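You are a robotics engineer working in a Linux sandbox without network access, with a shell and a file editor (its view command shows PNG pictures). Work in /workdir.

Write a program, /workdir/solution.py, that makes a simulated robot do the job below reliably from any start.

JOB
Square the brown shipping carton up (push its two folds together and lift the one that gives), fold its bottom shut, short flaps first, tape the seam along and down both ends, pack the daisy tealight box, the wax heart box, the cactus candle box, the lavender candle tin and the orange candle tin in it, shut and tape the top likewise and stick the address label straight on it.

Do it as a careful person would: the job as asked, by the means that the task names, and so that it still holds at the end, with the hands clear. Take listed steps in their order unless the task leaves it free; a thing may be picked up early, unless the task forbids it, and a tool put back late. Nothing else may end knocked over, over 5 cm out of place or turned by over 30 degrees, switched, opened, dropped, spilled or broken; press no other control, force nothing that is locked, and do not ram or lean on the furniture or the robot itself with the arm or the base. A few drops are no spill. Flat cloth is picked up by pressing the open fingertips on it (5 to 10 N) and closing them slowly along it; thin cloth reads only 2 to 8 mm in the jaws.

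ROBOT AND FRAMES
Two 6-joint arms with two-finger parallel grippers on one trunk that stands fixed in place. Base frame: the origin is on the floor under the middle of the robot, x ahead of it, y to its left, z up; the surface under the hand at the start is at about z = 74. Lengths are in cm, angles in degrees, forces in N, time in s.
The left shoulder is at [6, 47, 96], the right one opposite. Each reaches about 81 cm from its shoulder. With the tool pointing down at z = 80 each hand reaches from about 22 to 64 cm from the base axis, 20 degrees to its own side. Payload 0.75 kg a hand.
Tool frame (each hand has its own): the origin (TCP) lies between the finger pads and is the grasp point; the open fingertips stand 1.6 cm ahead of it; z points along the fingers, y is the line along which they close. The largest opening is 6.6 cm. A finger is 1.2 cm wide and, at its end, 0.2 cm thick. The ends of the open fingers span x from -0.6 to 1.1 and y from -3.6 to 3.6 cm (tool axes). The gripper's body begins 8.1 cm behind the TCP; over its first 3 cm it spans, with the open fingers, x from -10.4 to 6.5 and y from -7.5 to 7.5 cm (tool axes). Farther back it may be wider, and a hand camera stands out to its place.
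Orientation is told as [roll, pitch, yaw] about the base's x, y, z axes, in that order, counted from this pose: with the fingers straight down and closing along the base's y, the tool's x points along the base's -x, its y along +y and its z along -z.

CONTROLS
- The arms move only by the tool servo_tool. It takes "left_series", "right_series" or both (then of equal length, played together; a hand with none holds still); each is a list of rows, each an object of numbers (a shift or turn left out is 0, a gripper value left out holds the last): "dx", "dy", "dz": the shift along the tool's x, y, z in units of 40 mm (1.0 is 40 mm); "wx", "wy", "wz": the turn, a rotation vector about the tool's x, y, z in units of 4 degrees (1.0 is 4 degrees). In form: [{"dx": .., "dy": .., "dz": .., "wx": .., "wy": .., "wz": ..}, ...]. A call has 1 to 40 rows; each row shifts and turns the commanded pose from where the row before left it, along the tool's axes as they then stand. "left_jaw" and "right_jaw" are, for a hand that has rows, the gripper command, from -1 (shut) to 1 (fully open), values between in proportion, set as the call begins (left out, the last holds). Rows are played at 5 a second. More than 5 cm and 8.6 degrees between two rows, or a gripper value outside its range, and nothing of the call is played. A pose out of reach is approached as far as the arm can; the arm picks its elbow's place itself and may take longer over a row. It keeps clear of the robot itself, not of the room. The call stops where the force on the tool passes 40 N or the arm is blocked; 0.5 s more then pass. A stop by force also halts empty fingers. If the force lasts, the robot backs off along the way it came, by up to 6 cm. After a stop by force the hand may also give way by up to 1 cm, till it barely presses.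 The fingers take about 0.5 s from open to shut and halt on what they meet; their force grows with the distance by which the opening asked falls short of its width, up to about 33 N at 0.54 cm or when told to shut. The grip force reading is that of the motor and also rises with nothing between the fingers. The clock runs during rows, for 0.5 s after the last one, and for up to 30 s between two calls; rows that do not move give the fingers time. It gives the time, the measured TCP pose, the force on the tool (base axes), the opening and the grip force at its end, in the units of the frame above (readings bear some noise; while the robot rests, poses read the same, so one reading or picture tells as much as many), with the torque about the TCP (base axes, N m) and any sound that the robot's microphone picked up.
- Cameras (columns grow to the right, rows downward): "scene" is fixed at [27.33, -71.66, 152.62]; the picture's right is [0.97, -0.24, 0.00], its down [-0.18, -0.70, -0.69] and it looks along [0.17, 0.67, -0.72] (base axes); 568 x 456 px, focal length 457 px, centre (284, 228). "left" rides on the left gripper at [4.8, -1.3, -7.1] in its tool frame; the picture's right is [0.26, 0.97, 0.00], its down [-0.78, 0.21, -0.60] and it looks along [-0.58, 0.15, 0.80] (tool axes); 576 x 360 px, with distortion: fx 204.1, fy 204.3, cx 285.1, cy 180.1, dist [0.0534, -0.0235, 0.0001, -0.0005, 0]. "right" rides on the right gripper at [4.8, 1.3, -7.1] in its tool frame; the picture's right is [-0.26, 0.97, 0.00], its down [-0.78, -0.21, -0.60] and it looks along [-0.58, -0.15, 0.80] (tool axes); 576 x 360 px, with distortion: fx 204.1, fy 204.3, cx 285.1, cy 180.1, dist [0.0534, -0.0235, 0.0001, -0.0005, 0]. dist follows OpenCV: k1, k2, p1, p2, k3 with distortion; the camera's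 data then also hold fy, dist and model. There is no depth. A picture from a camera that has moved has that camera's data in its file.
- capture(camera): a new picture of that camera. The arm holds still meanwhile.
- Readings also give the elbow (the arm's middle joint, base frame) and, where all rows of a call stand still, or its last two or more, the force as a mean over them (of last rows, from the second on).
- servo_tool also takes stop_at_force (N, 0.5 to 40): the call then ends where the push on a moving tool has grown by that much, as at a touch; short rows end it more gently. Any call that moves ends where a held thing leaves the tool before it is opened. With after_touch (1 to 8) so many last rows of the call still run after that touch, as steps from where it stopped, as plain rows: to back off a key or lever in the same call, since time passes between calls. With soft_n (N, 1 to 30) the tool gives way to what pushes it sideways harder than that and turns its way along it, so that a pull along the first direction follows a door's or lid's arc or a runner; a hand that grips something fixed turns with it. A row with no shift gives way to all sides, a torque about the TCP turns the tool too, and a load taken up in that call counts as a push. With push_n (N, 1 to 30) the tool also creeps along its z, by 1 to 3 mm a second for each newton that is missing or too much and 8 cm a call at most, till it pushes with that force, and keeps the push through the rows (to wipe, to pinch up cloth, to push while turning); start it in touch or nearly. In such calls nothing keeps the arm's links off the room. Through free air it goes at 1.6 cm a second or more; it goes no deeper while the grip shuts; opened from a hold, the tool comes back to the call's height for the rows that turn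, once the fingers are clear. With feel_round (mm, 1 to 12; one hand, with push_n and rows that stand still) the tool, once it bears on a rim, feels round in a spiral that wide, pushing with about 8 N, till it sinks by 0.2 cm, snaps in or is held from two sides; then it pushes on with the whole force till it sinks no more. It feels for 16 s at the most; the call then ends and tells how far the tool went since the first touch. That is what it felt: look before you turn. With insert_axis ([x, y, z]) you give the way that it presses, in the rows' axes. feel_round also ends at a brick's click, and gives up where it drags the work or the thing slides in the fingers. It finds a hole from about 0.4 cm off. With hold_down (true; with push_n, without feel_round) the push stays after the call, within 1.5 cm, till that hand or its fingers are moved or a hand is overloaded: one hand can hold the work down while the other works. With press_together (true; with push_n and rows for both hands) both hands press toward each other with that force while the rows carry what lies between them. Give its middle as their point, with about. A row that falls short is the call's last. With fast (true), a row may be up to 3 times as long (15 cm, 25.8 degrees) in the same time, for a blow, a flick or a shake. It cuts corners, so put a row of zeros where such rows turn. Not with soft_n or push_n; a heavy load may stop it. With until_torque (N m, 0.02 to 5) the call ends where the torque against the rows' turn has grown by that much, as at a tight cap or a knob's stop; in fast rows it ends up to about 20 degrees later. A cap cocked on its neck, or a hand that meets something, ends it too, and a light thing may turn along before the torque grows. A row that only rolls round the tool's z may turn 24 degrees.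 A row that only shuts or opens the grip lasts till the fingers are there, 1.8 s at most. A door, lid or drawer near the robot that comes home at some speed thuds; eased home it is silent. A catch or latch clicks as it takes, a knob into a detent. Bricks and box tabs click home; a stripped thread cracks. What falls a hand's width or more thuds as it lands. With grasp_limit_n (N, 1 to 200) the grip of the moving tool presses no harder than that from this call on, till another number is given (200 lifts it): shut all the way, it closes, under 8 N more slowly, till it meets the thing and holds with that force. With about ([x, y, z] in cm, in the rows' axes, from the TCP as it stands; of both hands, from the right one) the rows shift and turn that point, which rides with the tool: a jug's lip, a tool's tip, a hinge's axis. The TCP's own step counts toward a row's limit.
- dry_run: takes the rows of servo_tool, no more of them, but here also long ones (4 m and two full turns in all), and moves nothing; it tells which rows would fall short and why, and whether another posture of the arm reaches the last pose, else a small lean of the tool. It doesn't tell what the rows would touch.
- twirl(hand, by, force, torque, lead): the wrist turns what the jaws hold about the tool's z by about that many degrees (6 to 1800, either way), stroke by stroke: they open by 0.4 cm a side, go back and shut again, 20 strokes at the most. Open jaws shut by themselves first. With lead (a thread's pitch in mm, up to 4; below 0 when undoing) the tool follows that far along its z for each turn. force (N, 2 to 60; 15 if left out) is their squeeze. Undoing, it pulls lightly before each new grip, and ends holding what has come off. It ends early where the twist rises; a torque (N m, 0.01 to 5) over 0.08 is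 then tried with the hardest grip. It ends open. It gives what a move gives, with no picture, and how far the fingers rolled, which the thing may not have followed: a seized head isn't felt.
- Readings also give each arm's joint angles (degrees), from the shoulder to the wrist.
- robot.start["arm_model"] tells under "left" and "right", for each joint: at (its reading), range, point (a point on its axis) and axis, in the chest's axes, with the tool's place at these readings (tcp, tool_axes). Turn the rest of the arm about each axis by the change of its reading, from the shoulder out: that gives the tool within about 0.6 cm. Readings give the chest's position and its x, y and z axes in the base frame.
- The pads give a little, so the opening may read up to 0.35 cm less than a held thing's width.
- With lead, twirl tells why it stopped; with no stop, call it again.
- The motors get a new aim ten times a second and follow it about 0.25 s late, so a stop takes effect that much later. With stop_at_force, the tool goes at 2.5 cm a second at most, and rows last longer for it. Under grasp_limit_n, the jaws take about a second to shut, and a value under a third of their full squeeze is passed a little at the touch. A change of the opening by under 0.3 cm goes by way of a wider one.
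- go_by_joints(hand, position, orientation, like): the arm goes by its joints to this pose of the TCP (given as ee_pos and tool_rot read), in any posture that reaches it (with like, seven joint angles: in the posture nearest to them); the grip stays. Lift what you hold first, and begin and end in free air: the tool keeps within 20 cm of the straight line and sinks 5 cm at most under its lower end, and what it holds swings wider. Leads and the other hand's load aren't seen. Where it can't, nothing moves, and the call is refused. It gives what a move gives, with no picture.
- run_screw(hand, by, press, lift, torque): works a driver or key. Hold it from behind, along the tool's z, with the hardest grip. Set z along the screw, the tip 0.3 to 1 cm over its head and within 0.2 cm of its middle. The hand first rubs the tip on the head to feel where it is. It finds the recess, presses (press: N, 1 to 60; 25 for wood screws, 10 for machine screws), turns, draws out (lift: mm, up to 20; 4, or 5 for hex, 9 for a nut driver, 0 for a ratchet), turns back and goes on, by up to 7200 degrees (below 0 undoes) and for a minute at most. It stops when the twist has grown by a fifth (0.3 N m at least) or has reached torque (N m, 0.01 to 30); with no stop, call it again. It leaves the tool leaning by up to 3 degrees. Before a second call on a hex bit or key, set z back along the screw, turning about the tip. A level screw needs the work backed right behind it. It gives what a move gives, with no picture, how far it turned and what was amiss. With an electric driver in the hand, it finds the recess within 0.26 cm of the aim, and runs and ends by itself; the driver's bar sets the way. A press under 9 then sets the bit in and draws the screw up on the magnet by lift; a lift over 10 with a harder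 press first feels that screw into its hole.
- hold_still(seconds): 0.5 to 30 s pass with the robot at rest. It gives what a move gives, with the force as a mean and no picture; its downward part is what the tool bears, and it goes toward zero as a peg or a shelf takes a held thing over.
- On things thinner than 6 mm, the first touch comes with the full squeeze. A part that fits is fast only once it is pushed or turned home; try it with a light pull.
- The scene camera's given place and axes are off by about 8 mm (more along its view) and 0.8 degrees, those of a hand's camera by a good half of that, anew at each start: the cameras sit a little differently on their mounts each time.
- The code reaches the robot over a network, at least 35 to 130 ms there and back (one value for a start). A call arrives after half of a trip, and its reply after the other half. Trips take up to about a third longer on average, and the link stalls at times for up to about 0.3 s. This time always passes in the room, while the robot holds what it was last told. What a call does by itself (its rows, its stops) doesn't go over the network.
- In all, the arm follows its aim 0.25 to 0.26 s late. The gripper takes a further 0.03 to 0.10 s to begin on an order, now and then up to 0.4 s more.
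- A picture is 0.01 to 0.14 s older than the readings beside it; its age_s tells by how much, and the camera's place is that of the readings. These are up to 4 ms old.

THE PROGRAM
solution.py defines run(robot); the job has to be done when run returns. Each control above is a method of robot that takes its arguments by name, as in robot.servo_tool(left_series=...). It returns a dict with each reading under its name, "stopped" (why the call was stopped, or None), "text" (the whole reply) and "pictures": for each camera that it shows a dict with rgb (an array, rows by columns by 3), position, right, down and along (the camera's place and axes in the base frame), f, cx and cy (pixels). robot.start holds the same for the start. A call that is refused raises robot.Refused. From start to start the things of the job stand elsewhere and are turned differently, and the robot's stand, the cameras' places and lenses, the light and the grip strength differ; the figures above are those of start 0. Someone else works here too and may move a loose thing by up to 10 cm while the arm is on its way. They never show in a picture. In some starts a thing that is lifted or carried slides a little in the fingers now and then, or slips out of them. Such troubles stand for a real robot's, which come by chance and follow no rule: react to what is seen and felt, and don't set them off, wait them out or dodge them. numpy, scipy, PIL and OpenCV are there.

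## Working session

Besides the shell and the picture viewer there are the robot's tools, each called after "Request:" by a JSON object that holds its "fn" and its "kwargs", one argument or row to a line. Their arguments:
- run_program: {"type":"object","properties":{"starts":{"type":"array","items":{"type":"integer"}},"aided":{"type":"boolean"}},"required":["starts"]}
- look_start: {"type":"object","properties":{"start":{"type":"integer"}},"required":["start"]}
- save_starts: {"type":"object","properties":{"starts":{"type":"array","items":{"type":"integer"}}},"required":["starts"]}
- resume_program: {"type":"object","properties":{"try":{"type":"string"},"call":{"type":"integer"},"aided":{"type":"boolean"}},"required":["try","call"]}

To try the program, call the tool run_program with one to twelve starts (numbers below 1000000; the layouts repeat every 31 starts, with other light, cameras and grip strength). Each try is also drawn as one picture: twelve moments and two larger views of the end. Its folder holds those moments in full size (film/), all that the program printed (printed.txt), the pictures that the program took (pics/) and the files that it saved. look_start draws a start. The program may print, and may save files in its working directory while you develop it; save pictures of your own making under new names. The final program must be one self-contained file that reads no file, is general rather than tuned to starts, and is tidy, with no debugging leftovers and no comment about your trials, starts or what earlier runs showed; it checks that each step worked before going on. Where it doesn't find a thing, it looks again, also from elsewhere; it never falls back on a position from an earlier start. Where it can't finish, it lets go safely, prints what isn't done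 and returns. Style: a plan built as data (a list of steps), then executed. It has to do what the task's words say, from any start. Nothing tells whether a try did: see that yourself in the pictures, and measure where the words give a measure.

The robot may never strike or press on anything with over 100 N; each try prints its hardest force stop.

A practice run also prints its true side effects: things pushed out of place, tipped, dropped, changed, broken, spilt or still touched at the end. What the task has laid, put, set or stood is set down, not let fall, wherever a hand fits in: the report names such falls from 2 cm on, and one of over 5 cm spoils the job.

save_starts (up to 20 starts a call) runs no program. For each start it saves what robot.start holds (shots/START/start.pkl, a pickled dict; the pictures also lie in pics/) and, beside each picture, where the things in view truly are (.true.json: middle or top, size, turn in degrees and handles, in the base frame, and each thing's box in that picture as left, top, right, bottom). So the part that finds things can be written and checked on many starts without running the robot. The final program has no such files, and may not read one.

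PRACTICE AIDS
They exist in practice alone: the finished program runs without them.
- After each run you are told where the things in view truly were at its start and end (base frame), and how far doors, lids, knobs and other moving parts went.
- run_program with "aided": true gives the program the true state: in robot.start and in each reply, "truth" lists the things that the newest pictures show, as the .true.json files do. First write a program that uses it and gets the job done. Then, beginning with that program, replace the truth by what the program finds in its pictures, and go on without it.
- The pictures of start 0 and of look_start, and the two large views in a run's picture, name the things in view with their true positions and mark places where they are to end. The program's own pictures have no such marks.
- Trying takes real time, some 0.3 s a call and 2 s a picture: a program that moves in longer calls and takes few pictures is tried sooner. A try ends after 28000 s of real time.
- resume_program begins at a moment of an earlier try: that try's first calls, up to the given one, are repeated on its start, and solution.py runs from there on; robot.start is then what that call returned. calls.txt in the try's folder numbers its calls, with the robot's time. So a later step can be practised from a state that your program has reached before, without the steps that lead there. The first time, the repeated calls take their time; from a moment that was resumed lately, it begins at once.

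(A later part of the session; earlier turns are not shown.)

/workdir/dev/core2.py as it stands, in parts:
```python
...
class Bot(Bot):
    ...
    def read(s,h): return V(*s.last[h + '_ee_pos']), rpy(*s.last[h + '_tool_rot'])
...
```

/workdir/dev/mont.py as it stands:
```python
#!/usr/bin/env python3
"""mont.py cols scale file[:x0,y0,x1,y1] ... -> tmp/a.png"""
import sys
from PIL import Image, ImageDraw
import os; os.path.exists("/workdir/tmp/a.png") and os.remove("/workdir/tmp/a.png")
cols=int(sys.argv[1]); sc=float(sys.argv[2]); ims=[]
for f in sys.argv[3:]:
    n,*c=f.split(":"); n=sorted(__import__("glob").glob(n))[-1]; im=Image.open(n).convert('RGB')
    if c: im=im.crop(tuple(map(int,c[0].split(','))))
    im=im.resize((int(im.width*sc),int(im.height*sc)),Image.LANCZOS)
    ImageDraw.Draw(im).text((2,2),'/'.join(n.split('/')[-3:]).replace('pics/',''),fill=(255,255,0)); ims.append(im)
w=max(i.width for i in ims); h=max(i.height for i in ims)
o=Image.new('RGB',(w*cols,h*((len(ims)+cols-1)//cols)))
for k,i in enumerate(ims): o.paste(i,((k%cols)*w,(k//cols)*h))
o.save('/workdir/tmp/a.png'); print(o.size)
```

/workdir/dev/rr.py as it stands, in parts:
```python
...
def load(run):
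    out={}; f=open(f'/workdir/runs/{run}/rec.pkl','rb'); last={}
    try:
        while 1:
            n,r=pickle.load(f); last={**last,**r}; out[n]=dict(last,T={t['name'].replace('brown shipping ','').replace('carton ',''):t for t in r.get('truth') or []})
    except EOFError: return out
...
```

```bash
cd /workdir && grep -h "hang\|gun tilt\|in hand" runs/076_start{1,23,2,9}/log.txt | sed 's/  */ /g' | cut -c1-110; N=999 dev/lg 076_start2 21 | grep "tape " | head -18; N=999 dev/lg 076_start9 21 | grep "tape " | sed -n '11,15p;26,40p'
```

```text
 gun tilt [35. 0.] 0.8
#125 hang [ 0.1 -0.1 0. ] [ 1. -2. -1.] 33.4
#126 hang [-0. -0.1 -0. ] [ 1. -2. -1.] 13.4
#127 hang [ 0.1 -0.1 0. ] [ 1. -2. -1.] 31.8
 gun tilt [ 25. -10.] -1.7
 gun tilt [10. 10.] 0.8
 gun tilt [10. 0.] 0.8
#184 hang [-0.2 0.3 -0.4] [ 0. -34. -1.] 32.6
#185 hang [-0.8 0.4 -0.7] [ 1. -3. -1.] 14.0
#186 hang [-0.8 0.3 -0.7] [ 1. -3. -0.] 32.4
 in hand [-0.39 -0.02 -0.18 0.09 -3.01 -0.3 ] [0.16 0.08 0.25 0.95 1.18 0.92] 0.44
 gun tilt [10. 0.] 0.8
#595 hang [-0.2 0.3 -0.4] [ 0. -36. -1.] 33.1
#596 hang [-0.7 0.4 -0.7] [ 0. -3. -0.] 14.7
#597 hang [-0.7 0.4 -0.7] [ 1. -3. 0.] 32.4
 in hand [-0.39 -0.01 -0.33 0.23 -2.63 -0.34] [0.13 0.08 0.19 0.91 1.06 0.86] 0.54
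 gun tilt [35. 10.] 0.8
#130 hang [-0.3 0. -0.4] [ 0. -1. -0.] 27.7
#131 hang [-0.4 0. -0.4] [ 0. -2. -0.] 14.2
#132 hang [-0.3 0. -0.4] [ 0. -1. -0.] 27.7
 in hand [-0.21 -0.07 -0.39 -0.05 0.14 -0.15] [0.12 0.08 0.25 0.92 1.98 0.84] 0.91
 gun tilt [35. 0.] 0.8
#547 hang [ 0.4 0. -0.5] [ 0. 3. -0.] 28.2
#548 hang [ 0.5 0. -0.5] [ 0. 3. -0.] 14.4
#549 hang [ 0.4 0.1 -0.6] [ 0. 2. -0.] 27.4
 in hand [ 0.49 -0.09 -0.54 -0.03 3.64 0.07] [0.11 0.08 0.23 0.91 1.44 0.81] 0.87
 gun tilt [35. 0.] 0.8
#645 hang [-0.4 0.1 -0.6] [ 1. -1. -0.] 28.0
#646 hang [-0.4 0. -0.7] [ 0. -1. -0.] 14.1
#647 hang [-0.5 0. -0.6] [ 0. -1. -0.] 27.4
 in hand [-0.14 -0.08 -0.51 -0.16 -0.02 -0.08] [0.11 0.08 0.25 0.92 1.48 0.84] 0.69
 gun tilt [35. 5.] 0.7
#141 hang [ 0.8 -0.5 -0.5] [ 0. -10. -0.] 26.6
#142 hang [ 0.8 -0.5 -0.5] [ 0. 4. -0.] 14.0
#143 hang [ 0.7 -0.5 -0.6] [ 1. 4. -0.] 26.4
 in hand [ 0.51 -0.09 -0.56 0.27 5.65 -0.25] [0.13 0.09 0.29 0.92 1.29 0.84] 0.82
 gun tilt [35. 0.] 0.7
#519 hang [-0.2 -0.4 -0.1] [ 0. -1. -0.] 27.3
#520 hang [-0.1 -0.5 -0.1] [ 0. -1. -0.] 13.7
#521 hang [-0.1 -0.5 -0. ] [ 0. -2. -0.] 26.9
 in hand [-0.16 -0.06 -0.37 -0.07 -1.14 0.03] [0.11 0.08 0.25 0.92 1.37 0.83] 0.91
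 gun tilt [35. 0.] 0.8
#599 hang [-0.3 -0.5 -0.1] [ 0. -3. -0.] 26.7
#600 hang [-0.3 -0.5 -0. ] [ 0. -3. -0.] 13.3
#601 hang [-0.3 -0.5 -0. ] [ 0. -3. -0.] 27.1
 in hand [-0.37 -0.06 -0.31 -0.18 -2.63 0.01] [0.13 0.08 0.26 0.93 1.46 0.83] 0.88
== mark 535 t=1075.3 cpu=56 next 21: tape the top
 find tape g [37.1 -59.2] -3 [0.11 0.07 0.42] 0.96 1.0
#557 tape ready est [-15 -0.5 0.7] -58 true [-14.7 -0.2 0.8] -58 rips 0 d=[0 -0.2 -0] dyaw=-0
#558 tape [-12.4 0.7 -90 -58 4 0 0] est [-13.7 -0.8 1.5] -58 true [-13.5 -0.3 1.1] -57 rips 1 
#559 tape [-11.6 5.2 0 -22 7 2 0] est [-11.1 -0.7 6.5] -22 true [-10.5 -0 6.6] -24 rips 2 
#560 tape [-8.6 5.2 0 -15 9 0.7 0] est [-9 -0.4 6.4] -14 true [-8.2 0.1 6.5] -16 rips 1 
#561 tape [-5.3 5.2 0 -15 9 0.7 0] est [-5.8 -0.5 6.3] -14 true [-4.8 0.1 6.5] -17 rips 1 
#562 tape [-2 5.2 0 -15 9 0.7 0] est [-2.4 -0.4 6.3] -14 true [-1.6 0.3 6.4] -16 rips 1 
#567 tape [1.2 5.2 0 -15 9 0.7 0] est [0.7 -0.4 6.2] -14 true [1.8 0.3 6.5] -17 rips 1 
#568 tape [4.4 5.2 0 -15 9 0.7 0] est [3.8 -0.4 6.2] -14 true [4.7 0.3 6.3] -16 rips 1 
#569 tape [7.6 5.2 0 -15 9 0.7 0] est [7 -0.4 6.2] -14 true [8 0.5 6.3] -16 rips 1 
#570 tape [10.6 5.2 0 -15 9 0.7 0] est [10 -0.4 6.1] -14 true [11.1 0.3 6.4] -17 rips 1 
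#572 tape [12.6 2.6 90 66 0 0 0] est [13.5 -1.1 2.9] 66 true [14 -0.4 2] 63 rips 0 
#573 tape [12.4 2.6 90 66 5 0 0] est [12.6 -0.8 2.8] 68 true [13.5 -0.1 1.5] 63 rips 1 
#574 tape [12.4 0 90 65 6.5 0.7 0] est [12.3 -0.7 0.4] 67 true [13.4 -0.2 -1.1] 61 rips 1 SNAP 
#577 !!TROUBLE the tape has parted tape_seam/roll d=[0 -0.2 -0] dyaw=0 tilt 90 lW 89 rW 89 B:?,90,?,? T:90,90,90,90
 find tape g [37.8 -59.3] -5 [0.08 0.11 0.62] 0.96 0.78
== mark 636 t=1292.2 cpu=64 next 21: tape the top
#541 tape [7.6 5.2 0 -15 9 0.7 0] est [6.9 -0.3 6.5] -14 true [7 1.3 6.4] -14 rips 1 
#542 tape [10.6 5.2 0 -15 9 0.7 0] est [9.9 -0.3 6.5] -14 true [10.1 1.2 6.4] -15 rips 1 
#544 tape [12.6 2.6 90 66 0 0 0] est [13.6 -0.9 3.1] 66 true [13.4 0.9 2.8] 65 rips 0 
#545 tape [12.4 2.6 90 66 5 0 0] est [12.8 -0.6 3.4] 67 true [13.4 1 1.7] 62 rips 1 
#546 tape [12.4 0 90 65 6.5 0.7 0] est [12.4 -0.7 0.8] 67 true [13.3 0.9 -1.1] 60 rips 2 SNAP 
#619 tape [1.2 5.2 0 -15 9 0.7 0] est [0.8 -0.4 6.4] -14 true [0.9 1.3 6.4] -15 rips 1 
#620 tape [4.4 5.2 0 -15 9 0.7 0] est [3.8 -0.5 6.4] -14 true [4.1 1.3 6.4] -15 rips 1 
#621 tape [7.6 5.2 0 -15 9 0.7 0] est [7 -0.4 6.5] -14 true [7.1 1.4 6.3] -15 rips 1 
#622 tape [10.6 5.2 0 -15 9 0.7 0] est [10.1 -0.3 6.5] -14 true [10.3 1.5 6.5] -15 rips 1 
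#624 tape [12.6 2.6 90 66 0 0 0] est [13.5 -0.9 2.9] 66 true [13.4 1.2 2.3] 64 rips 1 
#625 tape [12.4 2.6 90 66 5 0 0] est [12.6 -0.6 3.2] 67 true [13.4 2 1.5] 62 rips 1 
#626 tape [12.4 0 90 65 6.5 0.7 0] est [12 -0.8 0.7] 67 true [13.6 3 -1.5] 59 rips 0 
#628 tape [12.4 0 90 50 4.5 1] est [11.5 -0.7 0.7] 53 true [13.7 3.3 -1] 44 rips 0 SNAP 
== mark 630 t=1341.5 cpu=60 next 22: put the tape gun back
 find tape g [48.1 -64.1] 4 [0.07 0.05 0.33] 0.96 1.0
```

```bash
cd /workdir && python3 dev/mont.py 3 0.9 runs/076_start1/c129_s.png runs/076_start23/c139_s.png runs/076_start2/c577_s.png; python3 - <<'E'
exec(open('/workdir/dev/rr.py').read())
for run,a,b in (('076_start1',124,131),('076_start23',136,141)):
    R=load(run)
    for n in range(a,b):
        t=R[n]['T'].get('red tape gun'); print(n,R[n]['clock'],R[n]['right_ee_pos'],R[n]['right_grip_width'],t and (t['centre'],t['handles'][0],t['yaw'],t['tilt']))
E
```

```text
(1533, 410)
124 297.9 [47.03, -56.84, 76.19] 2.17 ([50.4, -53.2, 76.9], [43.0, -59.2, 76.9], 29.0, 0)
125 300.7 [46.54, -56.56, 85.64] 2.17 ([50.1, -52.9, 86.7], [42.6, -58.9, 86.4], 28.0, 2)
126 302.3 [46.48, -56.59, 85.68] 2.18 ([50.0, -53.0, 86.8], [42.6, -58.9, 86.5], 28.0, 2)
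127 303.9 [46.46, -56.58, 85.7] 2.17 ([50.0, -53.0, 86.8], [42.5, -58.9, 86.5], 28.0, 2)
128 309.0 [62.6, -51.24, 100.76] 0.01 None
129 309.0 [62.6, -51.24, 100.76] 0.01 None
130 310.9 [62.57, -51.25, 100.72] 0.01 ([62.3, -62.2, 78.5], [58.1, -70.5, 80.6], 53.0, 16)
136 315.4 [37.56, -55.89, 76.27] 4.97 ([43.0, -54.8, 76.9], [33.5, -54.6, 76.9], -12.0, 0)
137 316.6 [37.59, -55.9, 76.23] 2.26 ([43.0, -54.5, 76.9], [33.5, -55.0, 76.9], -8.0, 0)
138 319.7 [37.63, -55.82, 86.06] 0.02 ([41.3, -54.7, 76.9], [31.9, -56.4, 76.9], 0.0, 0)
139 319.7 [37.63, -55.82, 86.06] 0.02 ([41.3, -54.7, 76.9], [31.9, -56.4, 76.9], 0.0, 0)
140 321.7 [37.64, -55.82, 86.04] 0.02 ([41.3, -54.7, 76.9], [31.9, -56.4, 76.9], 0.0, 0)
```

View /workdir/tmp/a.png

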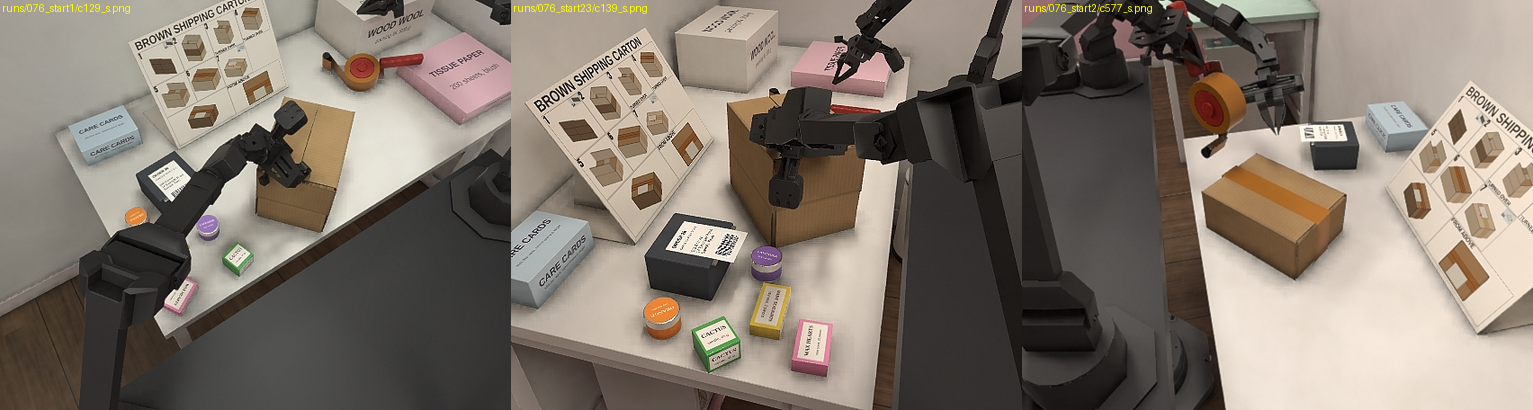

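```bash
cd /workdir; ls; wc -l src/*; cat dev/b
```

```text
dev
pics
runs
shots
solution.py
src
start0
tmp
   141 src/a_geometry.py
   124 src/b_arm.py
   274 src/c_motion.py
   169 src/d_things.py
   257 src/e_vision.py
   192 src/f_job.py
   384 src/g_carton.py
   238 src/h_tape.py
   267 src/i_goods.py
   131 src/j_plan.py
  2177 total
#!/bin/bash
# dev/b [python statements...]  -> solution.py with harness
cd /workdir; cat src/*.py dev/harness.py > solution.py; for f in "$@"; do if [ -f "dev/$f" ]; then cat dev/$f; else echo "$f"; fi >> solution.py; done
python3 -m pyflakes solution.py 2>/dev/null | grep -v "imported but\|redefinition"; python3 -B -c "import solution"
```

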